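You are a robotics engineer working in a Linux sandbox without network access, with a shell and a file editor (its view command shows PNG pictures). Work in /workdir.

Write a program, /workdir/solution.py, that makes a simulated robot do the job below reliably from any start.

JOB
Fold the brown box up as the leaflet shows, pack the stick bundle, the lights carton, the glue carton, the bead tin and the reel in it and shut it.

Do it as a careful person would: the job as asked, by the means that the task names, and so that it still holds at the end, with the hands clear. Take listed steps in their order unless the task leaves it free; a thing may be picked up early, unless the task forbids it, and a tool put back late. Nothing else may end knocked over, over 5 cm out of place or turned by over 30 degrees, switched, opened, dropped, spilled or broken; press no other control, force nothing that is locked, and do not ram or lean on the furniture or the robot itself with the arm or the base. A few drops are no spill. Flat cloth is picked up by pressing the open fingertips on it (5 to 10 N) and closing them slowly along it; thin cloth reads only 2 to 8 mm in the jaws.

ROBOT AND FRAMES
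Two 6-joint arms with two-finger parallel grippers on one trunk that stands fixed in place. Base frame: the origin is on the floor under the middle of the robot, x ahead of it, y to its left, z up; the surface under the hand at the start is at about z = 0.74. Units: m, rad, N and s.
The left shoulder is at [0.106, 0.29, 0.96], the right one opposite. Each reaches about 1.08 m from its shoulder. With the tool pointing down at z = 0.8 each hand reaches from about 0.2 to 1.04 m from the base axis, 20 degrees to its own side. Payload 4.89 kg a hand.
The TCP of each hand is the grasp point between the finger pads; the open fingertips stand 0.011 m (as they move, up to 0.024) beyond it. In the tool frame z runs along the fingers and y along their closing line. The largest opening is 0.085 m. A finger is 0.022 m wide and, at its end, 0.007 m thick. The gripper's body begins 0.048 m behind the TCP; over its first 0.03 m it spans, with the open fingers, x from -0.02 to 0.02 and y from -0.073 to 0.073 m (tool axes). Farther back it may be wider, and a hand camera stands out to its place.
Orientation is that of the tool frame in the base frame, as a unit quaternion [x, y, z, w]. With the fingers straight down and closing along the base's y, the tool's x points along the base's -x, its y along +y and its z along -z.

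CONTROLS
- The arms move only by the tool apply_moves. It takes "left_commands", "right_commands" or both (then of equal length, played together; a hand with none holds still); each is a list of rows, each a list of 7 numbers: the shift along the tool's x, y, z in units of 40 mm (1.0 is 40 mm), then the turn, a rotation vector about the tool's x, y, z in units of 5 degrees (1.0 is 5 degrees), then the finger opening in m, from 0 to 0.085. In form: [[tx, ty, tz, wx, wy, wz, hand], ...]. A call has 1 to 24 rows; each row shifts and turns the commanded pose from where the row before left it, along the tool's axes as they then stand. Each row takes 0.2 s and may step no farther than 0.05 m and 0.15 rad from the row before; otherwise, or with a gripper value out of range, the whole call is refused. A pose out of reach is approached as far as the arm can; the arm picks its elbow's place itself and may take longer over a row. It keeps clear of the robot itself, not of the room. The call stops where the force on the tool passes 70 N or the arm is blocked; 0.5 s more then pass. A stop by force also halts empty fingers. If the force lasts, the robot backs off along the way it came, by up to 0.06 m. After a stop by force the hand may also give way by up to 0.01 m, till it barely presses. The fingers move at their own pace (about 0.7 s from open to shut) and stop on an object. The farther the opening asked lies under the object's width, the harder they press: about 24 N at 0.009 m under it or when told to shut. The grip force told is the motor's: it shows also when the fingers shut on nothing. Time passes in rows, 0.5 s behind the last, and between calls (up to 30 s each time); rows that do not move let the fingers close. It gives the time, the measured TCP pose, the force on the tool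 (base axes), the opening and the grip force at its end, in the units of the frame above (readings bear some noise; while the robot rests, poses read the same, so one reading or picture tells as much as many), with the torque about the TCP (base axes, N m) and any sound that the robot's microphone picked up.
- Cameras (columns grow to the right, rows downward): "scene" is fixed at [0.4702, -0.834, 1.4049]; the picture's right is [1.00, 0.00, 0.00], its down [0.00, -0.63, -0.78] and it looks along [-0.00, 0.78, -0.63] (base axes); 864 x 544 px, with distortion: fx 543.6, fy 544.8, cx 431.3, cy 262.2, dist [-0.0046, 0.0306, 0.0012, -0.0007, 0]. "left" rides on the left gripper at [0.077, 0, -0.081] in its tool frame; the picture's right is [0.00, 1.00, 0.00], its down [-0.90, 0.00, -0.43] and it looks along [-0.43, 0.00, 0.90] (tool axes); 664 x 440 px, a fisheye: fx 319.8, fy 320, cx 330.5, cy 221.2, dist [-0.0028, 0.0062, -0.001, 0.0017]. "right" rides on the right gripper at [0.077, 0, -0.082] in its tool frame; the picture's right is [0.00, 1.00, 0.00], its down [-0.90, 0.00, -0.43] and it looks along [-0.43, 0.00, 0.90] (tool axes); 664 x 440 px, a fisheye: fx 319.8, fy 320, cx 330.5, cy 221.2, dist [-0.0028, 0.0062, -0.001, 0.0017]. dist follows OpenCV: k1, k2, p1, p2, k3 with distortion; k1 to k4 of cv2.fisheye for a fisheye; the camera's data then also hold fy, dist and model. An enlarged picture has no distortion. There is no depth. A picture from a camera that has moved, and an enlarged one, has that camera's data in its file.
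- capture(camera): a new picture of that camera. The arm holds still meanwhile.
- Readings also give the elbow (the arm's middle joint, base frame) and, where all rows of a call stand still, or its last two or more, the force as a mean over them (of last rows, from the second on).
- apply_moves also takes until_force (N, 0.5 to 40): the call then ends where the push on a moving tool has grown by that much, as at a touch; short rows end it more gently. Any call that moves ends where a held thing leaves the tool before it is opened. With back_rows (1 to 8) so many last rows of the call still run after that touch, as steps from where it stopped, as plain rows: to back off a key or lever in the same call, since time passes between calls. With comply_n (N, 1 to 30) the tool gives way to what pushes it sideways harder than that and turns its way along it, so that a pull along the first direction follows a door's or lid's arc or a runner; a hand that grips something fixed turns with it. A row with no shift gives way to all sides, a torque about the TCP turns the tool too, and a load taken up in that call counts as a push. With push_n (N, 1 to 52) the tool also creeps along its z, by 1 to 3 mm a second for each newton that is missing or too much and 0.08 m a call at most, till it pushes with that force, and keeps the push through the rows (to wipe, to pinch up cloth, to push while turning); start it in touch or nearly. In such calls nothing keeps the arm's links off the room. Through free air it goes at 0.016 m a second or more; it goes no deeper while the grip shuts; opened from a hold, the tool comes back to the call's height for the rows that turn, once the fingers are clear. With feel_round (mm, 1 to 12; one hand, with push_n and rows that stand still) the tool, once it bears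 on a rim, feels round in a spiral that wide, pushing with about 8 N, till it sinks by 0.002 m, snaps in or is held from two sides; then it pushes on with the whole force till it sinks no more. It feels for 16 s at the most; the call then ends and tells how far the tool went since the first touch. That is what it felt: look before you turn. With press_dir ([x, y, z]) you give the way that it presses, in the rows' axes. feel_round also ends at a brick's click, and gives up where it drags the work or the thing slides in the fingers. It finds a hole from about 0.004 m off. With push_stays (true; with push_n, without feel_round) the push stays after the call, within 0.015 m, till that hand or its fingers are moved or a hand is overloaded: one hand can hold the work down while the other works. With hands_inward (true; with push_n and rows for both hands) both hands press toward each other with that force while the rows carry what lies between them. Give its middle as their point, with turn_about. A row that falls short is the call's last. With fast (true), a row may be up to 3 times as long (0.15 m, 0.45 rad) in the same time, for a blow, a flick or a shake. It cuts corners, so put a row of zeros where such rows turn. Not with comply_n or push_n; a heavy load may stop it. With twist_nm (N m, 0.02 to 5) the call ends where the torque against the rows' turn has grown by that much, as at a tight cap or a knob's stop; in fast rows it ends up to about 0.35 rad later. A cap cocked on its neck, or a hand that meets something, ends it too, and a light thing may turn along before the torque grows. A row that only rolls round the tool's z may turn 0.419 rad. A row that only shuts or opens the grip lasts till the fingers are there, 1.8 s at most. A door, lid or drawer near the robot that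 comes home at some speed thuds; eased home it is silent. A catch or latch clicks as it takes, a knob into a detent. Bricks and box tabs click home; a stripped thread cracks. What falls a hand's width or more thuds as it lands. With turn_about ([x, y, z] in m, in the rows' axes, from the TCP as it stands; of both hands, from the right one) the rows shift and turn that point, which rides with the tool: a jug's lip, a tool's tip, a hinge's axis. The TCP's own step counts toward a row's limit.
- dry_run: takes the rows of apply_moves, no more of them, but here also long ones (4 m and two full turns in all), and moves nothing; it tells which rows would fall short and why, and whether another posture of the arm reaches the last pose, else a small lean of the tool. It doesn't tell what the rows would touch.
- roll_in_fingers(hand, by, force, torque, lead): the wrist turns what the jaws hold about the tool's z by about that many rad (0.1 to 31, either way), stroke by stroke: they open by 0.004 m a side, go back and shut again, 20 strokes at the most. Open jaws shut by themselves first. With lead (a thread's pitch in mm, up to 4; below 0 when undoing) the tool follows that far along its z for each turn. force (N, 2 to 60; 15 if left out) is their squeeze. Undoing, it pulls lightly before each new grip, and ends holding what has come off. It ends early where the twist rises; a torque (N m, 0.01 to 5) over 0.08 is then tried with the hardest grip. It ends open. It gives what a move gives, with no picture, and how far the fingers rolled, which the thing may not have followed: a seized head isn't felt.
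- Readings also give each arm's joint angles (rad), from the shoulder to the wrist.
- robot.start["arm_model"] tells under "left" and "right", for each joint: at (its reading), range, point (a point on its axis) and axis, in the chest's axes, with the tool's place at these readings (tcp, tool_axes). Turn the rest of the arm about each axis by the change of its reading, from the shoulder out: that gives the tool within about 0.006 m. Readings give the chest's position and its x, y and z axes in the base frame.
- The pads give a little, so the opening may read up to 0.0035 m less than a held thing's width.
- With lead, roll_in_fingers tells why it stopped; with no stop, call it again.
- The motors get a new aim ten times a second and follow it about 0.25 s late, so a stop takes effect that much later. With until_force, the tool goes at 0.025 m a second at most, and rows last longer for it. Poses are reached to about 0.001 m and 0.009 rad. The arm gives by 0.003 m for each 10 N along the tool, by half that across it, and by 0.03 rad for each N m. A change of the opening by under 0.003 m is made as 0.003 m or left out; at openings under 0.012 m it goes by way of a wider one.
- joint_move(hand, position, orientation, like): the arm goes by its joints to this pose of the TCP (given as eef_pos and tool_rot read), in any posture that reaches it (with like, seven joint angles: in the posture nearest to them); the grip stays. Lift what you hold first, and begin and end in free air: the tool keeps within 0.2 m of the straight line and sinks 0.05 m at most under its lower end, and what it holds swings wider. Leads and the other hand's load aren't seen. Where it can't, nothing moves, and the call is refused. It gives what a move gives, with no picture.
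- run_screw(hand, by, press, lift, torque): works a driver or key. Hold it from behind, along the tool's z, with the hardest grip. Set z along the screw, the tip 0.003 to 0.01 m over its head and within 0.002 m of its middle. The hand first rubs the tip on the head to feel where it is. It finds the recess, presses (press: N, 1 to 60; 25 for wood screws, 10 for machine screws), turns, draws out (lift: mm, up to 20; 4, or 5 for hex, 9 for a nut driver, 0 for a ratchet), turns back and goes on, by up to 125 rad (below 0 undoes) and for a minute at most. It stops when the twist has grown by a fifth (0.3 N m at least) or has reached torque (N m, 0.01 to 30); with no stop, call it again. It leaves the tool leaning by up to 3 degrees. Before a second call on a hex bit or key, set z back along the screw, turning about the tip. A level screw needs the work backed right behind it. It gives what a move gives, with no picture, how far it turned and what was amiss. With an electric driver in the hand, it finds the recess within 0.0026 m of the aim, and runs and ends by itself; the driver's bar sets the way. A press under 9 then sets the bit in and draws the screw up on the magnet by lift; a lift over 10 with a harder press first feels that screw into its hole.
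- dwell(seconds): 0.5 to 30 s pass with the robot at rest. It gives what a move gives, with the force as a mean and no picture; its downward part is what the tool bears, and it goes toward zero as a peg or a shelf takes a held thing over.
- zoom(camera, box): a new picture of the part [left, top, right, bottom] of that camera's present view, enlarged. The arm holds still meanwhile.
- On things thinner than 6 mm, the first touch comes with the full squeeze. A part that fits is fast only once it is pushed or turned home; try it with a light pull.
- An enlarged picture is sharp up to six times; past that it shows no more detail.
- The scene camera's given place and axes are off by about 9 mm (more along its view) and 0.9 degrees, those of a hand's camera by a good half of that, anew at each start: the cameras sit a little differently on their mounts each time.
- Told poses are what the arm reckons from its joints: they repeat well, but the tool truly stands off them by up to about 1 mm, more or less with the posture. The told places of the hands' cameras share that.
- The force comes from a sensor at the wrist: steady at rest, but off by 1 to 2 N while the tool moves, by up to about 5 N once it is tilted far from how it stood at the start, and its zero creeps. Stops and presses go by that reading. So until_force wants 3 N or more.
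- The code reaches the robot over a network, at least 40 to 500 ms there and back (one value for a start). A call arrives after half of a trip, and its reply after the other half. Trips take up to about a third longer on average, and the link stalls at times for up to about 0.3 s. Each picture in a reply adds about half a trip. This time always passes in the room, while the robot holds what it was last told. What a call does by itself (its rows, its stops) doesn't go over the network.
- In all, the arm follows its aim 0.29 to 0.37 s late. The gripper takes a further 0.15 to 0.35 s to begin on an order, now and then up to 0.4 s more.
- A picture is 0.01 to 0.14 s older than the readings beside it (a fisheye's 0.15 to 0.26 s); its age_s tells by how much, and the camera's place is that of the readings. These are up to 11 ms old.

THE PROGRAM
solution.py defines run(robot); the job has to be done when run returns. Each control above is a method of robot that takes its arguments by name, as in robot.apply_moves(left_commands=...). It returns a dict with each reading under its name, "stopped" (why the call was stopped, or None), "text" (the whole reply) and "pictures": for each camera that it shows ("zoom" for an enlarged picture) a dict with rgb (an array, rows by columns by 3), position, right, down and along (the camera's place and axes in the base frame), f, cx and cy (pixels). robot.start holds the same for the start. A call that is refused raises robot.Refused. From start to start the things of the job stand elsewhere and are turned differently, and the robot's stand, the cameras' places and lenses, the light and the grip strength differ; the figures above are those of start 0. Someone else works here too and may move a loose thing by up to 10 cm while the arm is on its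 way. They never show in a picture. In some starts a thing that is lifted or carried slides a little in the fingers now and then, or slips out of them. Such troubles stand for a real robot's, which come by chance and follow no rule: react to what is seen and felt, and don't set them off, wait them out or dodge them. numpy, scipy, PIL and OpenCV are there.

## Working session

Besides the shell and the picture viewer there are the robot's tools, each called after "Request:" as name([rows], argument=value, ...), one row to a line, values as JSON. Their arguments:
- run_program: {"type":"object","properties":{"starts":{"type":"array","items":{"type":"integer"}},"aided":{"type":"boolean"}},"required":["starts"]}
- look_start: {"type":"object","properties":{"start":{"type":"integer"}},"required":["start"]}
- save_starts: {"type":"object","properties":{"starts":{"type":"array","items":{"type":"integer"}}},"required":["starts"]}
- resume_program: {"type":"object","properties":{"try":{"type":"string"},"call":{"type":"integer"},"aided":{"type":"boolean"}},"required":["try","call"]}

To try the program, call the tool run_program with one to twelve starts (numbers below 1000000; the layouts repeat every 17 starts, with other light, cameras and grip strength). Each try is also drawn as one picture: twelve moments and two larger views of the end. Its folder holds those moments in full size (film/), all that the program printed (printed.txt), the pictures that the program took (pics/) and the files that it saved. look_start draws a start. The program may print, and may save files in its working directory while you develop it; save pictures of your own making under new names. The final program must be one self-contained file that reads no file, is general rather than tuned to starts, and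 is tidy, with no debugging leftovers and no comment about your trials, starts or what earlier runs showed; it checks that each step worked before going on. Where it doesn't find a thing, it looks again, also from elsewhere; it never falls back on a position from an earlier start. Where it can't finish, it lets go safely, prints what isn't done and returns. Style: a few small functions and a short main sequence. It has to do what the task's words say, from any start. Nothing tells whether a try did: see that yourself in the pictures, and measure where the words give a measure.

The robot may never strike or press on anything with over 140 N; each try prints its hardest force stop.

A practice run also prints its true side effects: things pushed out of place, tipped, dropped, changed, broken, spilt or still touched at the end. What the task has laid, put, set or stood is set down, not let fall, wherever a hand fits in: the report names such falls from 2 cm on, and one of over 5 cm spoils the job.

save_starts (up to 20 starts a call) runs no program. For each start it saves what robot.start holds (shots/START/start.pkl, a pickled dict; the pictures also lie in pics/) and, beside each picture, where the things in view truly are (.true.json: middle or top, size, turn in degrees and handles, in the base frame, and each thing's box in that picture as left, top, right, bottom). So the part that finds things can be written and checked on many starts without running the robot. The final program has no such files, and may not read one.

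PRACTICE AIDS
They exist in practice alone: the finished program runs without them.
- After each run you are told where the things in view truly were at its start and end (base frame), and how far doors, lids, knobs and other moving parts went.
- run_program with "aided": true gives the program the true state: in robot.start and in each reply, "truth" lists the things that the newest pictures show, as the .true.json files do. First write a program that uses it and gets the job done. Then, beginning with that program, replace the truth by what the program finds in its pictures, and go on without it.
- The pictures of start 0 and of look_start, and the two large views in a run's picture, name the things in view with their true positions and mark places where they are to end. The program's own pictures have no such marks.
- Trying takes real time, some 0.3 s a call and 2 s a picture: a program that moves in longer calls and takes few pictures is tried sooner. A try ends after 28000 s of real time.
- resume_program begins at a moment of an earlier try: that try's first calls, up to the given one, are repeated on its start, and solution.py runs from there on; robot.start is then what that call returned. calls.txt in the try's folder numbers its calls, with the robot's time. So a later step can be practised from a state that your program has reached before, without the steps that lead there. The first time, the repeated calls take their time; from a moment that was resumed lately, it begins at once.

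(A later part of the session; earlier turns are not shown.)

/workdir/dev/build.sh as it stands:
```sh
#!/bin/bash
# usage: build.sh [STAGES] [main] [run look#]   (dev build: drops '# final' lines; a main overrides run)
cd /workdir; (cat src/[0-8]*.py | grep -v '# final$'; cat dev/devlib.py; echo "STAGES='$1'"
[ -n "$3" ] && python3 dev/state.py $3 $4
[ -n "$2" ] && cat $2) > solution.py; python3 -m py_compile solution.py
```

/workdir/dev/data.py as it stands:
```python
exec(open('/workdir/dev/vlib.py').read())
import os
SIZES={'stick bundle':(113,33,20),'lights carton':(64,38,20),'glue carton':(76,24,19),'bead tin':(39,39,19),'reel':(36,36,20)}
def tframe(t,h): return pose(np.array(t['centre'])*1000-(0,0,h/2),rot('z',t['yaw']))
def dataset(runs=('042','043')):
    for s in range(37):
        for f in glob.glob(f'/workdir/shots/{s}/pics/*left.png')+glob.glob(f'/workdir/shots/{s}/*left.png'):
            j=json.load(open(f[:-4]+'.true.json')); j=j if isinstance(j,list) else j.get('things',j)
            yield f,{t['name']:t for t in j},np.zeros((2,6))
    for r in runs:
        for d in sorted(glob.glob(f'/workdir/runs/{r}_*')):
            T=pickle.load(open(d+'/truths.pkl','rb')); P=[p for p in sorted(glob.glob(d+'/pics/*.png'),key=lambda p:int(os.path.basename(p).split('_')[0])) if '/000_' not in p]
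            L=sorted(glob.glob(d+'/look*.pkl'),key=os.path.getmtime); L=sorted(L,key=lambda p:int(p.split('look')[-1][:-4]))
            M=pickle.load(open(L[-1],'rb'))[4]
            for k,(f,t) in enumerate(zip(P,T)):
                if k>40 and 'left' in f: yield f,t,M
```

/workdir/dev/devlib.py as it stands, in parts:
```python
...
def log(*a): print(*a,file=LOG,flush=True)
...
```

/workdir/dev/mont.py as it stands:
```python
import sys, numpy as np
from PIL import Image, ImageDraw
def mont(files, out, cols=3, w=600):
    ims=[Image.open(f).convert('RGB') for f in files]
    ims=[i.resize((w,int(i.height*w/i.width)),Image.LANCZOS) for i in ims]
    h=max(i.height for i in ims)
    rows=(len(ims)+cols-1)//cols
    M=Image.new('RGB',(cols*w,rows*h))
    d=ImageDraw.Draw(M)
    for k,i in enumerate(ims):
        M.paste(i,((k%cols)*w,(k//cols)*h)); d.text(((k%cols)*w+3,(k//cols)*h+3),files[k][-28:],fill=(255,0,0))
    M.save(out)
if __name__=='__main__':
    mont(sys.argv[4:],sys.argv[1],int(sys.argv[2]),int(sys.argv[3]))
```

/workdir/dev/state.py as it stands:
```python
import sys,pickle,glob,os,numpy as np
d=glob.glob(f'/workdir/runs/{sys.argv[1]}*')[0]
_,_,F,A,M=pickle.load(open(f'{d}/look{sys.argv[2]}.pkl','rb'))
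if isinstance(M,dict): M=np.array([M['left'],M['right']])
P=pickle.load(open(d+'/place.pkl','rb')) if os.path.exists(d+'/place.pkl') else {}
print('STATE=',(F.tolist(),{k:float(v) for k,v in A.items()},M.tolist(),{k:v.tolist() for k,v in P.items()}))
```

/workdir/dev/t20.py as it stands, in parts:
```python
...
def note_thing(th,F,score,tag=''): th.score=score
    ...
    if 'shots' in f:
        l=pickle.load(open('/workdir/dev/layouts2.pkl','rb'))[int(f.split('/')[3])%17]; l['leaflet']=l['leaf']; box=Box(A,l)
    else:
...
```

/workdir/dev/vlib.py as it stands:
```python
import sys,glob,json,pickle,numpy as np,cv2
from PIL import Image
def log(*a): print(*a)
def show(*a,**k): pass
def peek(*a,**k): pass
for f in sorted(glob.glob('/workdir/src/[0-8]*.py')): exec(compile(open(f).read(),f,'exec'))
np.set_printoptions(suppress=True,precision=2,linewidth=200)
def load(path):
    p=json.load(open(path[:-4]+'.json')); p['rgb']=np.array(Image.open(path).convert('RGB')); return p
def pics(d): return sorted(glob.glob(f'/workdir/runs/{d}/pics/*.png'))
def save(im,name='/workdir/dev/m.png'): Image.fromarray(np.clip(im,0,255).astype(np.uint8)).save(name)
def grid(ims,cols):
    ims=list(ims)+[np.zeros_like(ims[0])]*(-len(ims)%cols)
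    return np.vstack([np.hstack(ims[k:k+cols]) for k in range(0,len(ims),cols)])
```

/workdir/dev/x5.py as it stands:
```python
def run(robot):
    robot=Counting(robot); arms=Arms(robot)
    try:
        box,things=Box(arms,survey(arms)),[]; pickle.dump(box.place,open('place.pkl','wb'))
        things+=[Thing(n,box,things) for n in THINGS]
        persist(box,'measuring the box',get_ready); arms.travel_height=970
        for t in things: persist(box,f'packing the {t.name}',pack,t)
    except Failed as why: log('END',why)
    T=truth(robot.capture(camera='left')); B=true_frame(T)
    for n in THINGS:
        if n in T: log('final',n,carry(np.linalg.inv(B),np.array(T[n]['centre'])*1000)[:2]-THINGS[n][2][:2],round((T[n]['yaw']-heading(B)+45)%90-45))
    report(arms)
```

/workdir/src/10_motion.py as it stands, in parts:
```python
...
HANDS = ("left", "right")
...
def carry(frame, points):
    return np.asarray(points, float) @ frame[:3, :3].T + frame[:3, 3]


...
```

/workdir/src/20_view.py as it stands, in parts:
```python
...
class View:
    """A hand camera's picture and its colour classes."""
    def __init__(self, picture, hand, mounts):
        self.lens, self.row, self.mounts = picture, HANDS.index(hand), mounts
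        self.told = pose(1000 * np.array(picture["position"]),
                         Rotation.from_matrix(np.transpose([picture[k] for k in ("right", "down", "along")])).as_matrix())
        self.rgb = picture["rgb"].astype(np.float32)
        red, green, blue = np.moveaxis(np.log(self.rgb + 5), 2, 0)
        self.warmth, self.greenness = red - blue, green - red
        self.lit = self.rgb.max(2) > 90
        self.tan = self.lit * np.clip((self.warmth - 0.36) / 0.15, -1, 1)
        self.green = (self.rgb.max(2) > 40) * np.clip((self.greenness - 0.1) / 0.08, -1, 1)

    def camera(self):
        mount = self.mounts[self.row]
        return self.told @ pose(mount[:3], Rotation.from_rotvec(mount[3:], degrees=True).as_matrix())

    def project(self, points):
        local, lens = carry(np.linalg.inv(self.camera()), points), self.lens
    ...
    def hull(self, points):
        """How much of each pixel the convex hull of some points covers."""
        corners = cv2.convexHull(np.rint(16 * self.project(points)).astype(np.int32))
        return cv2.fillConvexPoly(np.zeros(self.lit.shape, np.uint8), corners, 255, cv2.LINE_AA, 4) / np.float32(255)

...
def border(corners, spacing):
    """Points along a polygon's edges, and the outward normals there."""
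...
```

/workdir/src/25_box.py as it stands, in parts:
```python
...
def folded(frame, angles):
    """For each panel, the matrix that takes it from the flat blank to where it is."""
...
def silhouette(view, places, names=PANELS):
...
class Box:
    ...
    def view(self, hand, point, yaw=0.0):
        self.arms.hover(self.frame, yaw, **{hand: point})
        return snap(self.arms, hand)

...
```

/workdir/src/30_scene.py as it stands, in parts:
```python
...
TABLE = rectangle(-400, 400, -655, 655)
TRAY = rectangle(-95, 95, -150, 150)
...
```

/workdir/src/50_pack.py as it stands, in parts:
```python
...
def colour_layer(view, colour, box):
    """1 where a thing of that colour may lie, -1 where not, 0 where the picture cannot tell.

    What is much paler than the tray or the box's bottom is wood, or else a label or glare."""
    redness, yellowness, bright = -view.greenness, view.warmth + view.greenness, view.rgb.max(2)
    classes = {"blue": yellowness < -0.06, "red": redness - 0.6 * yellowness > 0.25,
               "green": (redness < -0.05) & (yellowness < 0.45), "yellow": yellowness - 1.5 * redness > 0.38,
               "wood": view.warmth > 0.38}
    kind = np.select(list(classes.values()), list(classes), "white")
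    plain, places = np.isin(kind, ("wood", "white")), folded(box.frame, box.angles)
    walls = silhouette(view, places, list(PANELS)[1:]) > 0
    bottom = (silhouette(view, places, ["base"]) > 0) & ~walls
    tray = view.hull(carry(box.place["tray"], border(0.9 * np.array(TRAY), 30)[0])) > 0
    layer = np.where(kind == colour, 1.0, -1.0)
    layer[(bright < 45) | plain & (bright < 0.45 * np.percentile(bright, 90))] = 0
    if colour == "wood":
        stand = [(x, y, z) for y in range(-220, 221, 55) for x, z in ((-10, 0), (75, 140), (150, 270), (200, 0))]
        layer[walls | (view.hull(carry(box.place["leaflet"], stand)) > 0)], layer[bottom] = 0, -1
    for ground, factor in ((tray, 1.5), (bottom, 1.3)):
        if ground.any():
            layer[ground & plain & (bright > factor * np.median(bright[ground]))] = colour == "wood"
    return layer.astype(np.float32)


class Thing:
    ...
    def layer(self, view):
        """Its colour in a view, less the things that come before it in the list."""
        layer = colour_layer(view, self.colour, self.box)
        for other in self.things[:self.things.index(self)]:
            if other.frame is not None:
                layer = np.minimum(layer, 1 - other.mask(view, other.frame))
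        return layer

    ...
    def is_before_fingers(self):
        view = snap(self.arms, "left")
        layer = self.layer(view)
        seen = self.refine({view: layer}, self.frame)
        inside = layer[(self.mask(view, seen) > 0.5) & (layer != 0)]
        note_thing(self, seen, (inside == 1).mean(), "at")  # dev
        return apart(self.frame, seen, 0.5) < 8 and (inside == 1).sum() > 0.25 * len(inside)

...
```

```bash
cd /workdir && cat > dev/t21.py <<'EOF'
exec(open('/workdir/dev/vlib.py').read())
L=pickle.load(open('/workdir/dev/layouts2.pkl','rb'))
rows=[]
for s in [*range(37),*range(100,140)]:
    l=L[s%17]
    for h in HANDS:
        V=View(load(f'/workdir/shots/{s}/pics/000_{h}.png'),h,np.zeros((2,6)))
        ok=V.rgb.max(2)>45
        tray=V.hull(carry(l['tray'],border(0.9*np.array(TRAY),30)[0]))>0.9
        trayo=V.hull(carry(l['tray'],border(1.2*np.array(TRAY),30)[0]))>0
        card=silhouette(V,folded(l['box'],{}))
        table=(V.hull(carry(l['table'],border([(-380,-600),(50,-600),(50,600),(-380,600)],30)[0]))>0.9)&~trayo&(cv2.dilate(card,np.ones((15,15)))==0)&(V.rgb.max(2)>120)
        card=cv2.erode(card,np.ones((9,9)))>0
        r=[s,HANDS.index(h)]
        for m in (table,card&(V.rgb.max(2)>120),tray&ok):
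            r+=[np.median(V.warmth[m]),np.median(V.greenness[m]),np.median(V.rgb.max(2)[m])] if m.sum()>300 else [np.nan]*3
        rows.append(r)
R=np.array(rows); np.save('/tmp/R.npy',R)
print('cols: table w g b | card w g b | tray w g b')
print(np.nanpercentile(R[:,2:],[0,5,25,50,75,95,100],axis=0))
o=np.argsort(-np.nan_to_num(R[:,2]))
print(R[o[:10]]); print(R[o[-8:]])
print('card-table',np.nanpercentile(R[:,5:7]-R[:,2:4],[0,5,50,95,100],axis=0).T)
print('tray-table',np.nanpercentile(R[:,8:10]-R[:,2:4],[0,5,50,95,100],axis=0).T)
o=np.argsort(np.nan_to_num(R[:,5],nan=9)); print(R[o[:8]])
EOF
python3 dev/t21.py
```

```text
cols: table w g b | card w g b | tray w g b
[[  0.02  -0.13 142.     0.38  -0.3  156.    -0.01   0.    93.  ]
 [  0.08  -0.1  188.65   0.5   -0.26 199.5    0.05   0.03 111.65]
 [  0.13  -0.07 206.     0.58  -0.22 219.     0.1    0.06 121.5 ]
 [  0.15  -0.05 220.5    0.63  -0.2  236.     0.13   0.1  133.  ]
 [  0.18  -0.04 237.     0.66  -0.18 253.     0.17   0.14 146.  ]
 [  0.24  -0.   253.35   0.72  -0.11 255.     0.22   0.17 165.  ]
 [  0.3    0.02 255.     0.78  -0.01 255.     0.28   0.2  188.  ]]
[[100.     1.     0.3   -0.13 237.     0.76  -0.27 253.     0.27   0.05 123.  ]
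 [130.     1.     0.28  -0.11 255.     0.74  -0.24 255.     0.28   0.03 132.  ]
 [132.     1.     0.27  -0.13 217.     0.78  -0.3  239.     0.22   0.05 121.  ]
 [  3.     1.     0.26  -0.12 232.     0.71  -0.24 255.     0.22   0.06 135.  ]
 [104.     1.     0.24  -0.11 250.     0.72  -0.24 254.     0.21   0.08 137.  ]
 [104.     0.     0.24  -0.11 254.     0.6   -0.14 255.     0.23   0.   160.  ]
 [118.     0.     0.24  -0.11 242.     0.61  -0.18 255.     0.22   0.04 136.  ]
 [ 23.     1.     0.24  -0.1  218.     0.72  -0.27 224.     0.18   0.1  120.  ]
 [ 29.     1.     0.23  -0.1  220.     0.77  -0.3  211.     0.2    0.09 118.  ]
 [101.     1.     0.23  -0.09 225.     0.71  -0.24 253.     0.18   0.11 129.  ]]
[[ 34.     0.     0.07   0.   248.     0.48  -0.11 255.     0.06   0.13 158.  ]
 [ 25.     1.     0.07   0.   213.     0.55  -0.16 236.     0.02   0.19 136.  ]
 [  6.     1.     0.07   0.01 224.      nan    nan    nan   0.01   0.2  143.  ]
 [124.     1.     0.07   0.   211.     0.56  -0.19 198.    -0.01   0.19 132.  ]
 [ 18.     0.     0.06  -0.   221.     0.48  -0.13 237.     0.07   0.1  147.  ]
 [137.     0.     0.04   0.02 215.      nan    nan    nan   0.03   0.14 148.  ]
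 [131.     0.     0.02   0.   255.     0.55  -0.17 255.     0.1    0.04 188.  ]
 [ 24.     0.     0.02   0.   223.     0.52  -0.17 227.     0.01   0.13 144.  ]]
card-table [[ 0.28  0.38  0.48  0.52  0.54]
 [-0.2  -0.19 -0.15 -0.07  0.01]]
tray-table [[-0.09 -0.07 -0.02  0.02  0.08]
 [ 0.04  0.09  0.14  0.21  0.22]]
[[ 18.     1.     0.11  -0.02 253.     0.38  -0.01 255.     0.05   0.18 151.  ]
 [133.     0.     0.15  -0.06 253.     0.44  -0.07 254.     0.16   0.04 156.  ]
 [139.     0.     0.15  -0.04 254.     0.47  -0.08 255.     0.15   0.05 169.  ]
 [ 18.     0.     0.06  -0.   221.     0.48  -0.13 237.     0.07   0.1  147.  ]
 [ 34.     0.     0.07   0.   248.     0.48  -0.11 255.     0.06   0.13 158.  ]
 [ 33.     0.     0.11  -0.01 255.     0.49  -0.08 255.     0.18   0.06 161.  ]
 [103.     0.     0.11  -0.01 252.     0.49  -0.08 255.     0.09   0.1  169.  ]
 [ 23.     0.     0.18  -0.07 250.     0.49  -0.11 254.     0.18   0.02 175.  ]]
```

```bash
cd /workdir && cat > /tmp/a.py <<'EOF'
import numpy as np
np.set_printoptions(suppress=True,precision=3,linewidth=200)
R=np.load('/tmp/R.npy')
for k in (0.3,0.45,0.55):
    print(k,'table',np.nanpercentile(R[:,3]+k*R[:,2],[0,5,50,95,100]),'tray',np.nanpercentile(R[:,9]+k*R[:,8],[0,5,50,95,100]))
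for h in (0,1):
    r=R[R[:,1]==h]; print(h,np.nanpercentile(r[:,2:],[5,50,95],axis=0))
EOF
python3 /tmp/a.py; python3 dev/mont.py dev/m.png 3 440 shots/18/pics/000_right.png shots/133/pics/000_left.png shots/131/pics/000_left.png shots/100/pics/000_right.png shots/24/pics/000_left.png shots/23/pics/000_left.png
```

```text
0.3 table [-0.053 -0.029 -0.005  0.019  0.04 ] tray [0.067 0.082 0.132 0.189 0.205]
0.45 table [-0.012  0.002  0.017  0.032  0.061] tray [0.082 0.11  0.156 0.204 0.21 ]
0.55 table [0.004 0.018 0.033 0.045 0.076] tray [0.092 0.129 0.169 0.212 0.225]
0 [[  0.068  -0.092 193.      0.487  -0.231 209.25    0.072   0.02  120.   ]
 [  0.146  -0.047 225.      0.6    -0.185 241.5     0.147   0.057 145.   ]
 [  0.225  -0.004 254.      0.673  -0.1   255.      0.216   0.105 168.2  ]]
1 [[  0.094  -0.111 186.      0.55   -0.276 191.1     0.038   0.065 110.   ]
 [  0.157  -0.054 213.      0.652  -0.217 229.      0.109   0.138 125.   ]
 [  0.248  -0.009 250.6     0.741  -0.154 255.      0.219   0.183 145.4  ]]
```

View /workdir/dev/m.png

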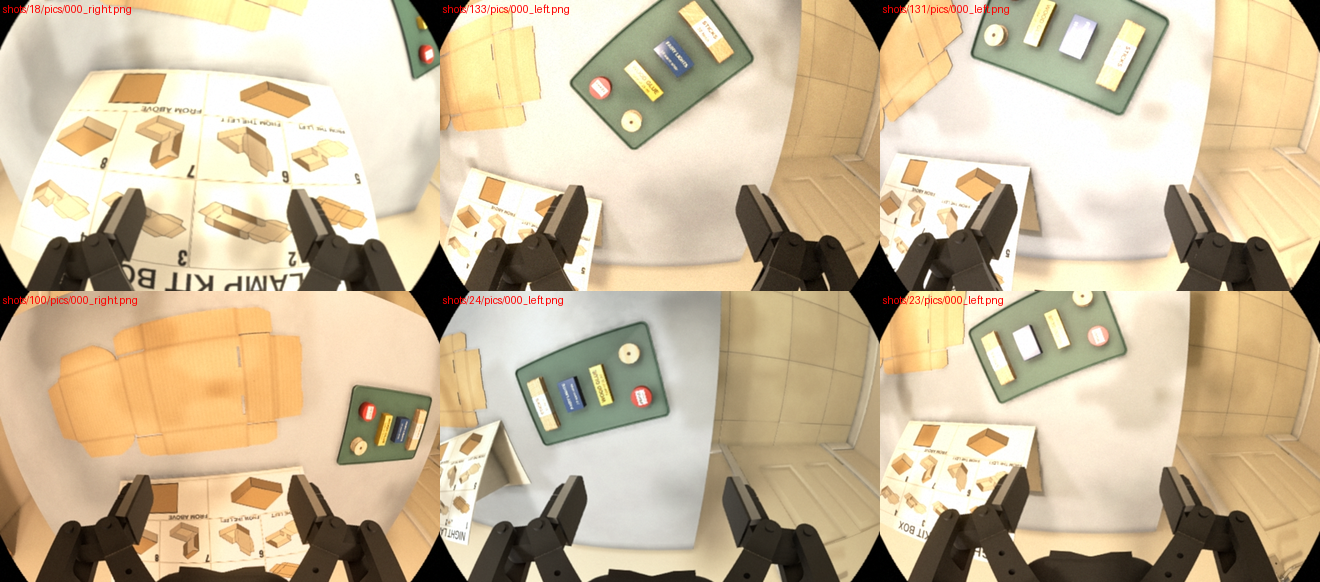

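```bash
cd /workdir && python3 - <<'EOF'
import re
p='src/20_view.py'; s=open(p).read()
old=s[s.index("        red, green, blue = np.moveaxis"):s.index("    def camera(self):")]
new='''        self.lit = self.rgb.max(2) > 90
        red, green, blue = np.moveaxis(np.log(self.rgb + 5), 2, 0)
        cast = np.median(np.append((red - blue)[self.lit & (red - blue < 0.36)], 0.15)) - 0.15
        self.warmth, self.greenness = red - blue - 0.6 * cast, green - red + 0.27 * cast
        self.tan = self.lit * np.clip((self.warmth - 0.36) / 0.15, -1, 1)
        verdure = np.minimum(self.greenness + 0.45 * self.warmth - 0.065, 0.36 - self.warmth)
        self.green = (self.rgb.max(2) > 40) * np.clip(verdure / 0.05, -1, 1)

'''
s=s.replace(old,new); open(p,'w').write(s)
p='src/50_pack.py'; s=open(p).read()
s=s.replace('''"green": (redness < -0.05) & (yellowness < 0.45),''','''"green": view.green > 0.5,''')
s=s.replace('''        layer[walls | (view.hull(carry(box.place["leaflet"], stand)) > 0)], layer[bottom] = 0, -1
''','''        floor = view.hull(carry(box.place["table"], border(0.97 * np.array(TABLE), 30)[0])) == 0
        layer[walls | floor | (view.hull(carry(box.place["leaflet"], stand)) > 0)], layer[bottom] = 0, -1
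''')
s=s.replace('''note_thing(self, seen, (inside == 1).mean(), "at")''','''note_thing(self, seen, (inside == 1).sum() / (1 + len(inside)), "at")''')
open(p,'w').write(s)
EOF
sed -i 's/for s in range(37):/for s in [*range(37),*range(100,140)]:/' dev/data.py
time python3 dev/t20.py 2>&1 | cut -c1-600
```

```text
stick bundle 85 [0.27 0.43 0.62 0.88] [(0.27, -1, 'shots/131/000_left.png'), (0.31, -1, 'shots/137/000_left.png'), (0.37, -1, 'shots/110/000_left.png'), (0.41, -1, 'runs/043_start0/506_left.png')] WRONG [(0.56, 139, 'shots/25/000_left.png'), (0.58, 18, 'shots/136/000_left.png')] off [(0.56, 406, 'runs/042_start10/462_left.png'), (0.54, -1, 'runs/043_start0/562_left.png')]
lights carton 93 [0.17 0.36 0.54 0.74] [(0.17, -1, 'shots/23/000_left.png'), (0.22, -1, 'shots/137/000_left.png'), (0.28, -1, 'shots/108/000_left.png'), (0.31, -1, 'shots/131/000_left.png')] WRONG [] off [(0.33, -1, 'runs/043_start5/496_left.png'), (0.33, -1, 'runs/042_start10/459_left.png')]
glue carton 102 [0.23 0.35 0.52 0.67] [(0.23, -1, 'shots/108/000_left.png'), (0.23, -1, 'shots/23/000_left.png'), (0.33, -1, 'shots/22/000_left.png'), (0.33, -1, 'shots/6/000_left.png')] WRONG [(0.61, 16, 'shots/129/000_left.png'), (0.62, 15, 'shots/135/000_left.png')] off [(0.44, -1, 'runs/043_start5/547_left.png'), (0.44, -1, 'runs/043_start5/523_left.png')]
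bead tin 110 [0.17 0.37 0.65 0.72] [(0.17, -1, 'shots/131/000_left.png'), (0.17, -1, 'shots/23/000_left.png'), (0.3, -1, 'shots/108/000_left.png'), (0.3, -1, 'shots/12/000_left.png')] WRONG [(0.58, 19, 'shots/2/000_left.png'), (0.75, 16, 'shots/101/000_left.png'), (0.8, 15, 'shots/129/000_left.png')] off [(0.5, -1, 'runs/043_start5/544_left.png'), (0.5, -1, 'runs/043_start0/619_left.png')]
reel 119 [0.36 0.44 0.75 0.9 ] [(0.36, -1, 'shots/22/000_left.png'), (0.36, -1, 'shots/6/000_left.png'), (0.39, -1, 'shots/124/000_left.png'), (0.41, -1, 'runs/043_start0/515_left.png')] WRONG [(0.59, 141, 'runs/043_start0/518_left.png'), (0.67, 20, 'shots/110/000_left.png'), (0.71, 223, 'shots/108/000_left.png'), (0.75, 18, 'shots/135/000_left.png'), (0.76, 209, 'shots/104/000_left.png'), (0.77, 198, 'shots/28/000_left.png'), (0.79, 16, 'shots/126/000_left.png'), (0.81, 19, 'shots/129/000_left.png'), (0.85, 19, 'shots/117/000_left.png'), (0.86, 145, 'shots/111/000_left.png'), (0.9, 19, 'shots
['shots/131/000_left.png', 'shots/137/000_left.png', 'shots/110/000_left.png', 'shots/23/000_left.png', 'shots/108/000_left.png', 'shots/6/000_left.png', 'shots/12/000_left.png', 'shots/22/000_left.png', 'shots/124/000_left.png']
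real	0m37.539s
user	0m36.781s
sys	0m0.334s
```

```bash
cd /workdir && dev/build.sh "" dev/x5.py && echo built
```

```text
built
```

Request:
run_program(starts=[104,100,130,132,24,131,137,18,133,23,108,139], aided=true)

```text
start 104: the program ran to its end; ended at 329 s after 159 calls; force stops 0; side effects: none; picture: runs/051_start104/film.png
truly, at the start (base frame, m): brown box middle [0.466, -0.19, 0.741], turned 164.0 degrees; stick bundle middle [0.431, 0.213, 0.754], turned 69.0 degrees; brown box inside top [0.465, -0.191, 0.743], turned 164.0 degrees; lights carton middle [0.498, 0.187, 0.754], turned 69.0 degrees; glue carton middle [0.559, 0.163, 0.753], turned 69.0 degrees; bead tin middle [0.606, 0.1, 0.753], turned 69.0 degrees; reel middle [0.637, 0.178, 0.754], turned 69.0 degrees; green picking tray middle [0.524, 0.177, 0.745], turned 69.0 degrees; brown box left front ear middle [0.6, -0.111, 0.741], turned to -0.0 degrees (shut 90.0, open 0.0); brown box leaflet middle [0.776, -0.243, 0.873], turned -98.0 degrees; brown box left side middle [0.569, -0.219, 0.741], turned to -0.0 degrees (shut 90.0, open 0.0); brown box front wall middle [0.497, -0.082, 0.741], turned to -0.0 degrees (shut 90.0, open 0.0); brown box wall top middle [0.505, -0.054, 0.741], turned to -0.0 degrees (shut 90.0, open 0.0); brown box inner wall middle [0.513, -0.027, 0.741], turned to -0.0 degrees (shut 90.0, open 0.0); brown box left back ear middle [0.538, -0.327, 0.741], turned to 0.0 degrees (shut 90.0, open 0.0); brown box right front ear middle [0.394, -0.052, 0.741], turned to -0.0 degrees (shut 90.0, open 0.0)
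truly, at the end (base frame, m): brown box middle [0.466, -0.19, 0.741], turned 164.0 degrees; stick bundle middle [0.449, -0.246, 0.753], turned -16.0 degrees; brown box inside top [0.465, -0.191, 0.743], turned 164.0 degrees; lights carton middle [0.425, -0.165, 0.753], turned 74.0 degrees; glue carton middle [0.49, -0.178, 0.752], turned -16.0 degrees; bead tin middle [0.483, -0.211, 0.752], turned -37.0 degrees; reel middle [0.501, -0.143, 0.753], turned -38.0 degrees; brown box front wall middle [0.497, -0.082, 0.742], turned to 0.0 degrees (shut 90.0, open 0.0); brown box wall top middle [0.505, -0.054, 0.742], turned to -0.0 degrees (shut 90.0, open 0.0); brown box left side middle [0.569, -0.219, 0.742], turned to 0.0 degrees (shut 90.0, open 0.0); brown box left front ear middle [0.6, -0.111, 0.742], turned to 0.0 degrees (shut 90.0, open 0.0); brown box inner wall middle [0.513, -0.027, 0.742], turned to -0.0 degrees (shut 90.0, open 0.0); brown box right side middle [0.363, -0.16, 0.742], turned to 0.1 degrees (shut 90.0, open 0.0); brown box right front ear middle [0.394, -0.052, 0.742], turned to -0.0 degrees (shut 90.0, open 0.0); brown box back wall middle [0.435, -0.298, 0.742], turned to 0.0 degrees (shut 90.0, open 0.0); brown box left back ear middle [0.538, -0.327, 0.742], turned to 0.0 degrees (shut 90.0, open 0.0)
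truly, parts that move: brown box left front ear turns from 90 (shut) to 0 (open) degrees: -0 at the start, -0 to -0 on the way, 0 at the end; brown box left side turns from 90 (shut) to 0 (open) degrees: -0 at the start, -0 to -0 on the way, 0 at the end; brown box front wall turns from 90 (shut) to 0 (open) degrees: -0 at the start, -0 to -0 on the way, 0 at the end; brown box wall top turns from 90 (shut) to 0 (open) degrees: -0 at the start, -0 to -0 on the way, -0 at the end; brown box inner wall turns from 90 (shut) to 0 (open) degrees: -0 at the start, -0 to -0 on the way, -0 at the end; brown box left back ear turns from 90 (shut) to 0 (open) degrees: 0 at the start, 0 to 0 on the way, 0 at the end; brown box right front ear turns from 90 (shut) to 0 (open) degrees: -0 at the start, -0 to -0 on the way, -0 at the end; brown box lid flap turns from 90 (shut) to 0 (open) degrees: 0 at the start, 0 to 0 on the way, 0 at the end

start 100: the program ran to its end; ended at 317 s after 201 calls; force stops 0; side effects: none; picture: runs/051_start100/film.png
truly, at the start (base frame, m): brown box middle [0.567, -0.274, 0.741], turned -173.0 degrees; stick bundle middle [0.64, 0.289, 0.754], turned 1.0 degrees; brown box inside top [0.568, -0.276, 0.743], turned -173.0 degrees; lights carton middle [0.641, 0.217, 0.754], turned 1.0 degrees; glue carton middle [0.641, 0.151, 0.753], turned 1.0 degrees; bead tin middle [0.6, 0.083, 0.753], turned 1.0 degrees; reel middle [0.684, 0.084, 0.754], turned 1.0 degrees; brown box front wall middle [0.553, -0.163, 0.741], turned to -0.0 degrees (shut 90.0, open 0.0); brown box wall top middle [0.55, -0.134, 0.741], turned to -0.0 degrees (shut 90.0, open 0.0); brown box left side middle [0.674, -0.261, 0.741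], turned to -0.0 degrees (shut 90.0, open 0.0); brown box right side middle [0.461, -0.288, 0.741], turned to -0.0 degrees (shut 90.0, open 0.0); brown box left front ear middle [0.659, -0.149, 0.741], turned to -0.0 degrees (shut 90.0, open 0.0); brown box inner wall middle [0.546, -0.106, 0.741], turned to -0.0 degrees (shut 90.0, open 0.0); brown box right front ear middle [0.447, -0.176, 0.741], turned to -0.0 degrees (shut 90.0, open 0.0); brown box back wall middle [0.582, -0.386, 0.741], turned to -0.0 degrees (shut 90.0, open 0.0); green picking tray middle [0.641, 0.189, 0.745], turned 1.0 degrees
truly, at the end (base frame, m): brown box middle [0.567, -0.274, 0.741], turned -173.0 degrees; stick bundle middle [0.574, -0.333, 0.753], turned 7.0 degrees; brown box inside top [0.568, -0.276, 0.743], turned -173.0 degrees; lights carton middle [0.522, -0.27, 0.753], turned -83.0 degrees; glue carton middle [0.584, -0.255, 0.752], turned 7.0 degrees; bead tin middle [0.591, -0.289, 0.752], turned -51.0 degrees; reel middle [0.581, -0.221, 0.753], turned -93.0 degrees; brown box front wall middle [0.553, -0.163, 0.742], turned to 0.0 degrees (shut 90.0, open 0.0); brown box wall top middle [0.55, -0.134, 0.742], turned to -0.0 degrees (shut 90.0, open 0.0); brown box left side middle [0.674, -0.261, 0.742], turned to 0.0 degrees (shut 90.0, open 0.0); brown box left front ear middle [0.659, -0.149, 0.742], turned to 0.0 degrees (shut 90.0, open 0.0); brown box inner wall middle [0.546, -0.106, 0.742], turned to -0.0 degrees (shut 90.0, open 0.0); brown box right side middle [0.461, -0.288, 0.742], turned to 0.0 degrees (shut 90.0, open 0.0); brown box right front ear middle [0.447, -0.176, 0.742], turned to -0.0 degrees (shut 90.0, open 0.0); brown box back wall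 middle [0.582, -0.386, 0.742], turned to 0.0 degrees (shut 90.0, open 0.0); brown box left back ear middle [0.688, -0.372, 0.742], turned to 0.0 degrees (shut 90.0, open 0.0)
truly, parts that move: brown box front wall turns from 90 (shut) to 0 (open) degrees: -0 at the start, -0 to -0 on the way, 0 at the end; brown box wall top turns from 90 (shut) to 0 (open) degrees: -0 at the start, -0 to -0 on the way, -0 at the end; brown box left side turns from 90 (shut) to 0 (open) degrees: -0 at the start, -0 to -0 on the way, 0 at the end; brown box right side turns from 90 (shut) to 0 (open) degrees: -0 at the start, -0 to -0 on the way, 0 at the end; brown box left front ear turns from 90 (shut) to 0 (open) degrees: -0 at the start, -0 to -0 on the way, 0 at the end; brown box inner wall turns from 90 (shut) to 0 (open) degrees: -0 at the start, -0 to -0 on the way, -0 at the end; brown box right front ear turns from 90 (shut) to 0 (open) degrees: -0 at the start, -0 to -0 on the way, -0 at the end; brown box back wall turns from 90 (shut) to 0 (open) degrees: -0 at the start, -0 to -0 on the way, 0 at the end

start 130: the program ran to its end; ended at 176 s after 99 calls; force stops 0; side effects: none; picture: runs/051_start130/film.png
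truly, at the start (base frame, m): brown box middle [0.834, -0.206, 0.741], turned -151.0 degrees; stick bundle middle [0.489, 0.216, 0.754], turned 39.0 degrees; brown box inside top [0.834, -0.208, 0.743], turned -151.0 degrees; lights carton middle [0.534, 0.16, 0.754], turned 39.0 degrees; glue carton middle [0.575, 0.109, 0.753], turned 39.0 degrees; bead tin middle [0.585, 0.03, 0.753], turned 39.0 degrees; reel middle [0.65, 0.083, 0.754], turned 39.0 degrees; green picking tray middle [0.551, 0.139, 0.745], turned 39.0 degrees; brown box right side middle [0.74, -0.258, 0.741], turned to -0.0 degrees (shut 90.0, open 0.0); brown box right back ear middle [0.793, -0.356, 0.741], turned to 0.0 degrees (shut 90.0, open 0.0); brown box right front ear middle [0.686, -0.159, 0.741], turned to -0.0 degrees (shut 90.0, open 0.0); brown box right lid wing middle [0.855, -0.448, 0.741], turned to 0.0 degrees (shut 90.0, open 0.0); brown box back wall middle [0.887, -0.305, 0.741], turned to -0.0 degrees (shut 90.0, open 0.0); brown box front wall middle [0.78, -0.108, 0.741], turned to -0.0 degrees (shut 90.0, open 0.0); brown box inner wall middle [0.752, -0.058, 0.741], turned to -0.0 degrees (shut 90.0, open 0.0); brown box wall top middle [0.766, -0.082, 0.741], turned to -0.0 degrees (shut 90.0, open 0.0)
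truly, at the end (base frame, m): brown box middle [0.769, -0.187, 0.741], turned -151.0 degrees; stick bundle middle [0.757, -0.178, 0.753], turned 30.0 degrees; brown box inside top [0.77, -0.189, 0.743], turned -151.0 degrees; lights carton middle [0.534, 0.16, 0.754], turned 39.0 degrees; glue carton middle [0.575, 0.109, 0.753], turned 39.0 degrees; bead tin middle [0.585, 0.03, 0.753], turned 39.0 degrees; reel middle [0.65, 0.083, 0.754], turned 39.0 degrees; brown box front wall middle [0.716, -0.089, 0.742], turned to 0.0 degrees (shut 90.0, open 0.0); brown box right side middle [0.675, -0.239, 0.742], turned to 0.3 degrees (shut 90.0, open 0.0); brown box left side middle [0.863, -0.136, 0.742], turned to 0.3 degrees (shut 90.0, open 0.0); brown box wall top middle [0.702, -0.063, 0.742], turned to 0.0 degrees (shut 90.0, open 0.0); brown box right front ear middle [0.621, -0.14, 0.742], turned to 0.0 degrees (shut 90.0, open 0.0); brown box back wall middle [0.823, -0.286, 0.742], turned to 0.0 degrees (shut 90.0, open 0.0); brown box left front ear middle [0.809, -0.037, 0.742], turned to 0.0 degrees (shut 90.0, open 0.0); brown box inner wall middle [0.688, -0.038, 0.742], turned to 0.0 degrees (shut 90.0, open 0.0); brown box right back ear middle [0.729, -0.337, 0.742], turned to 0.2 degrees (shut 90.0, open 0.0)
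truly, parts that move: brown box right side turns from 90 (shut) to 0 (open) degrees: -0 at the start, -0 to 0.3 on the way, 0.3 at the end; brown box right back ear turns from 90 (shut) to 0 (open) degrees: 0 at the start, 0 to 0.2 on the way, 0.2 at the end; brown box right front ear turns from 90 (shut) to 0 (open) degrees: -0 at the start, -0 to -0 on the way, 0 at the end; brown box right lid wing turns from 90 (shut) to 0 (open) degrees: 0 at the start, 0 to 0.4 on the way, 0.4 at the end; brown box back wall turns from 90 (shut) to 0 (open) degrees: -0 at the start, -0 to -0 on the way, 0 at the end; brown box front wall turns from 90 (shut) to 0 (open) degrees: -0 at the start, -0 to -0 on the way, 0 at the end; brown box inner wall turns from 90 (shut) to 0 (open) degrees: -0 at the start, -0 to -0 on the way, 0 at the end; brown box wall top turns from 90 (shut) to 0 (open) degrees: -0 at the start, -0 to -0 on the way, 0 at the end

start 132: the program ran to its end; ended at 331 s after 159 calls; force stops 0; side effects: none; picture: runs/051_start132/film.png
truly, at the start (base frame, m): brown box middle [0.442, -0.114, 0.741], turned 154.0 degrees; stick bundle middle [0.438, 0.361, 0.754], turned -2.0 degrees; brown box inside top [0.441, -0.115, 0.743], turned 154.0 degrees; lights carton middle [0.435, 0.289, 0.754], turned -2.0 degrees; glue carton middle [0.433, 0.223, 0.753], turned -2.0 degrees; bead tin middle [0.389, 0.157, 0.753], turned -2.0 degrees; reel middle [0.473, 0.155, 0.754], turned -2.0 degrees; brown box leaflet middle [0.73, -0.014, 0.873], turned -84.0 degrees; brown box left front ear middle [0.588, -0.061, 0.741], turned to -0.0 degrees (shut 90.0, open 0.0); brown box left side middle [0.538, -0.161, 0.741], turned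 to -0.0 degrees (shut 90.0, open 0.0); brown box front wall middle [0.492, -0.013, 0.741], turned to -0.0 degrees (shut 90.0, open 0.0); brown box wall top middle [0.505, 0.013, 0.741], turned to -0.0 degrees (shut 90.0, open 0.0); brown box inner wall middle [0.517, 0.038, 0.741], turned to -0.0 degrees (shut 90.0, open 0.0); brown box left back ear middle [0.488, -0.262, 0.741], turned to 0.0 degrees (shut 90.0, open 0.0); brown box back wall middle [0.392, -0.215, 0.741], turned to -0.0 degrees (shut 90.0, open 0.0); brown box right front ear middle [0.396, 0.034, 0.741], turned to -0.0 degrees (shut 90.0, open 0.0)
truly, at the end (base frame, m): brown box middle [0.442, -0.114, 0.741], turned 154.0 degrees; stick bundle middle [0.414, -0.168, 0.753], turned -26.0 degrees; brown box inside top [0.441, -0.115, 0.743], turned 154.0 degrees; lights carton middle [0.406, -0.086, 0.753], turned 63.0 degrees; glue carton middle [0.467, -0.11, 0.752], turned -26.0 degrees; bead tin middle [0.455, -0.142, 0.752], turned -88.0 degrees; reel middle [0.484, -0.079, 0.753], turned -88.0 degrees; brown box front wall middle [0.492, -0.013, 0.742], turned to 0.0 degrees (shut 90.0, open 0.0); brown box wall top middle [0.505, 0.013, 0.742], turned to -0.0 degrees (shut 90.0, open 0.0); brown box left side middle [0.538, -0.161, 0.742], turned to 0.0 degrees (shut 90.0, open 0.0); brown box left front ear middle [0.588, -0.061, 0.742], turned to 0.0 degrees (shut 90.0, open 0.0); brown box inner wall middle [0.517, 0.038, 0.742], turned to -0.0 degrees (shut 90.0, open 0.0); brown box right side middle [0.346, -0.066, 0.742], turned to 0.0 degrees (shut 90.0, open 0.0); brown box right front ear middle [0.396, 0.034, 0.742], turned to 0.0 degrees (shut 90.0, open 0.0); brown box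 back wall middle [0.392, -0.215, 0.742], turned to 0.0 degrees (shut 90.0, open 0.0); brown box left back ear middle [0.488, -0.262, 0.742], turned to 0.0 degrees (shut 90.0, open 0.0)
truly, parts that move: brown box left front ear turns from 90 (shut) to 0 (open) degrees: -0 at the start, -0 to -0 on the way, 0 at the end; brown box left side turns from 90 (shut) to 0 (open) degrees: -0 at the start, -0 to -0 on the way, 0 at the end; brown box front wall turns from 90 (shut) to 0 (open) degrees: -0 at the start, -0 to -0 on the way, 0 at the end; brown box wall top turns from 90 (shut) to 0 (open) degrees: -0 at the start, -0 to -0 on the way, -0 at the end; brown box inner wall turns from 90 (shut) to 0 (open) degrees: -0 at the start, -0 to -0 on the way, -0 at the end; brown box left back ear turns from 90 (shut) to 0 (open) degrees: 0 at the start, 0 to 0 on the way, 0 at the end; brown box back wall turns from 90 (shut) to 0 (open) degrees: -0 at the start, -0 to -0 on the way, 0 at the end; brown box right front ear turns from 90 (shut) to 0 (open) degrees: -0 at the start, -0 to -0 on the way, 0 at the end

start 24: the program ran to its end; ended at 373 s after 186 calls; force stops 0; side effects: none; picture: runs/051_start24/film.png
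truly, at the start (base frame, m): brown box middle [0.427, -0.198, 0.741], turned 177.0 degrees; stick bundle middle [0.511, 0.184, 0.754], turned -166.0 degrees; brown box inside top [0.427, -0.2, 0.743], turned 177.0 degrees; lights carton middle [0.493, 0.253, 0.754], turned -166.0 degrees; glue carton middle [0.477, 0.317, 0.753], turned -166.0 degrees; bead tin middle [0.501, 0.393, 0.753], turned -166.0 degrees; reel middle [0.419, 0.372, 0.754], turned -166.0 degrees; brown box leaflet middle [0.681, -0.151, 0.873], turned -79.0 degrees; brown box left front ear middle [0.54, -0.091, 0.741], turned to -0.0 degrees (shut 90.0, open 0.0); brown box inner wall middle [0.436, -0.029, 0.741], turned to -0.0 degrees (shut 90.0, open 0.0); brown box wall top middle [0.435, -0.057, 0.741], turned to -0.0 degrees (shut 90.0, open 0.0); brown box front wall middle [0.433, -0.086, 0.741], turned to -0.0 degrees (shut 90.0, open 0.0); brown box left side middle [0.534, -0.204, 0.741], turned to -0.0 degrees (shut 90.0, open 0.0); green picking tray middle [0.486, 0.281, 0.745], turned -166.0 degrees; brown box right front ear middle [0.326, -0.08, 0.741], turned to -0.0 degrees (shut 90.0, open 0.0); brown box left back ear middle [0.529, -0.315, 0.741], turned to 0.0 degrees (shut 90.0, open 0.0)
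truly, at the end (base frame, m): brown box middle [0.39, -0.106, 0.741], turned 177.0 degrees; stick bundle middle [0.388, -0.166, 0.753], turned 177.0 degrees; brown box inside top [0.39, -0.107, 0.743], turned 177.0 degrees; lights carton middle [0.349, -0.094, 0.753], turned 87.0 degrees; glue carton middle [0.412, -0.091, 0.752], turned 177.0 degrees; bead tin middle [0.412, -0.126, 0.752], turned 101.0 degrees; reel middle [0.414, -0.056, 0.753], turned 101.0 degrees; brown box front wall middle [0.396, 0.006, 0.742], turned to 0.0 degrees (shut 90.0, open 0.0); brown box wall top middle [0.398, 0.035, 0.742], turned to 0.0 degrees (shut 90.0, open 0.0); brown box left side middle [0.497, -0.111, 0.742], turned to 0.2 degrees (shut 90.0, open 0.0); brown box left front ear middle [0.503, 0.001, 0.742], turned to 0.1 degrees (shut 90.0, open 0.0); brown box inner wall middle [0.399, 0.064, 0.742], turned to -0.0 degrees (shut 90.0, open 0.0); brown box right side middle [0.283, -0.1, 0.742], turned to 0.2 degrees (shut 90.0, open 0.0); brown box right front ear middle [0.289, 0.012, 0.742], turned to 0.0 degrees (shut 90.0, open 0.0); brown box back wall middle [0.384, -0.218, 0.742], turned to 0.0 degrees (shut 90.0, open 0.0); brown box left back ear middle [0.491, -0.223, 0.742], turned to 0.2 degrees (shut 90.0, open 0.0)
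truly, parts that move: brown box left front ear turns from 90 (shut) to 0 (open) degrees: -0 at the start, -0 to 0.1 on the way, 0.1 at the end; brown box inner wall turns from 90 (shut) to 0 (open) degrees: -0 at the start, -0 to -0 on the way, -0 at the end; brown box wall top turns from 90 (shut) to 0 (open) degrees: -0 at the start, -0 to -0 on the way, 0 at the end; brown box front wall turns from 90 (shut) to 0 (open) degrees: -0 at the start, -0 to -0 on the way, 0 at the end; brown box left side turns from 90 (shut) to 0 (open) degrees: -0 at the start, -0 to 0.2 on the way, 0.2 at the end; brown box right front ear turns from 90 (shut) to 0 (open) degrees: -0 at the start, -0 to -0 on the way, 0 at the end; brown box left back ear turns from 90 (shut) to 0 (open) degrees: 0 at the start, 0 to 0.2 on the way, 0.2 at the end; brown box lid flap turns from 90 (shut) to 0 (open) degrees: 0 at the start, 0 to 0.3 on the way, 0.3 at the end

start 131: the program ran to its end; ended at 311 s after 161 calls; force stops 0; side effects: none; picture: runs/051_start131/film.png
truly, at the start (base frame, m): brown box middle [0.393, -0.272, 0.741], turned -159.0 degrees; stick bundle middle [0.462, 0.218, 0.754], turned -24.0 degrees; brown box inside top [0.393, -0.274, 0.743], turned -159.0 degrees; lights carton middle [0.433, 0.152, 0.754], turned -24.0 degrees; glue carton middle [0.406, 0.092, 0.753], turned -24.0 degrees; bead tin middle [0.34, 0.048, 0.753], turned -24.0 degrees; reel middle [0.416, 0.014, 0.754], turned -24.0 degrees; green picking tray middle [0.421, 0.127, 0.745], turned -24.0 degrees; brown box left side middle [0.493, -0.235, 0.741], turned to -0.0 degrees (shut 90.0, open 0.0); brown box left back ear middle [0.532, -0.34, 0.741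], turned to 0.0 degrees (shut 90.0, open 0.0); brown box left front ear middle [0.453, -0.13, 0.741], turned to -0.0 degrees (shut 90.0, open 0.0); brown box back wall middle [0.432, -0.378, 0.741], turned to -0.0 degrees (shut 90.0, open 0.0); brown box leaflet middle [0.756, -0.169, 0.873], turned -93.0 degrees; brown box front wall middle [0.353, -0.167, 0.741], turned to -0.0 degrees (shut 90.0, open 0.0); brown box wall top middle [0.343, -0.14, 0.741], turned to -0.0 degrees (shut 90.0, open 0.0); brown box left lid wing middle [0.561, -0.447, 0.741], turned to 0.0 degrees (shut 90.0, open 0.0)
truly, at the end (base frame, m): brown box middle [0.393, -0.272, 0.741], turned -159.0 degrees; stick bundle middle [0.413, -0.329, 0.753], turned -160.0 degrees; brown box inside top [0.393, -0.274, 0.743], turned -159.0 degrees; lights carton middle [0.346, -0.279, 0.753], turned -70.0 degrees; glue carton middle [0.405, -0.251, 0.752], turned 20.0 degrees; bead tin middle [0.419, -0.283, 0.752], turned -64.0 degrees; reel middle [0.392, -0.217, 0.753], turned -63.0 degrees; brown box front wall middle [0.353, -0.167, 0.742], turned to 0.0 degrees (shut 90.0, open 0.0); brown box wall top middle [0.343, -0.14, 0.742], turned to -0.0 degrees (shut 90.0, open 0.0); brown box left side middle [0.493, -0.235, 0.742], turned to 0.0 degrees (shut 90.0, open 0.0); brown box left front ear middle [0.453, -0.13, 0.742], turned to 0.0 degrees (shut 90.0, open 0.0); brown box inner wall middle [0.333, -0.114, 0.742], turned to -0.0 degrees (shut 90.0, open 0.0); brown box right side middle [0.292, -0.31, 0.742], turned to 0.0 degrees (shut 90.0, open 0.0); brown box right front ear middle [0.253, -0.205, 0.742], turned to 0.0 degrees (shut 90.0, open 0.0); brown box back wall middle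 [0.432, -0.378, 0.742], turned to 0.0 degrees (shut 90.0, open 0.0); brown box left back ear middle [0.532, -0.34, 0.742], turned to 0.0 degrees (shut 90.0, open 0.0)
truly, parts that move: brown box left side turns from 90 (shut) to 0 (open) degrees: -0 at the start, -0 to -0 on the way, 0 at the end; brown box left back ear turns from 90 (shut) to 0 (open) degrees: 0 at the start, 0 to 0 on the way, 0 at the end; brown box left front ear turns from 90 (shut) to 0 (open) degrees: -0 at the start, -0 to -0 on the way, 0 at the end; brown box back wall turns from 90 (shut) to 0 (open) degrees: -0 at the start, -0 to -0 on the way, 0 at the end; brown box front wall turns from 90 (shut) to 0 (open) degrees: -0 at the start, -0 to -0 on the way, 0 at the end; brown box wall top turns from 90 (shut) to 0 (open) degrees: -0 at the start, -0 to -0 on the way, -0 at the end; brown box left lid wing turns from 90 (shut) to 0 (open) degrees: 0 at the start, 0 to 0 on the way, -0 at the end; brown box lid flap turns from 90 (shut) to 0 (open) degrees: 0 at the start, 0 to 0 on the way, 0 at the end

start 137: the program ran to its end; ended at 343 s after 178 calls; force stops 0; side effects: none; picture: runs/051_start137/film.png
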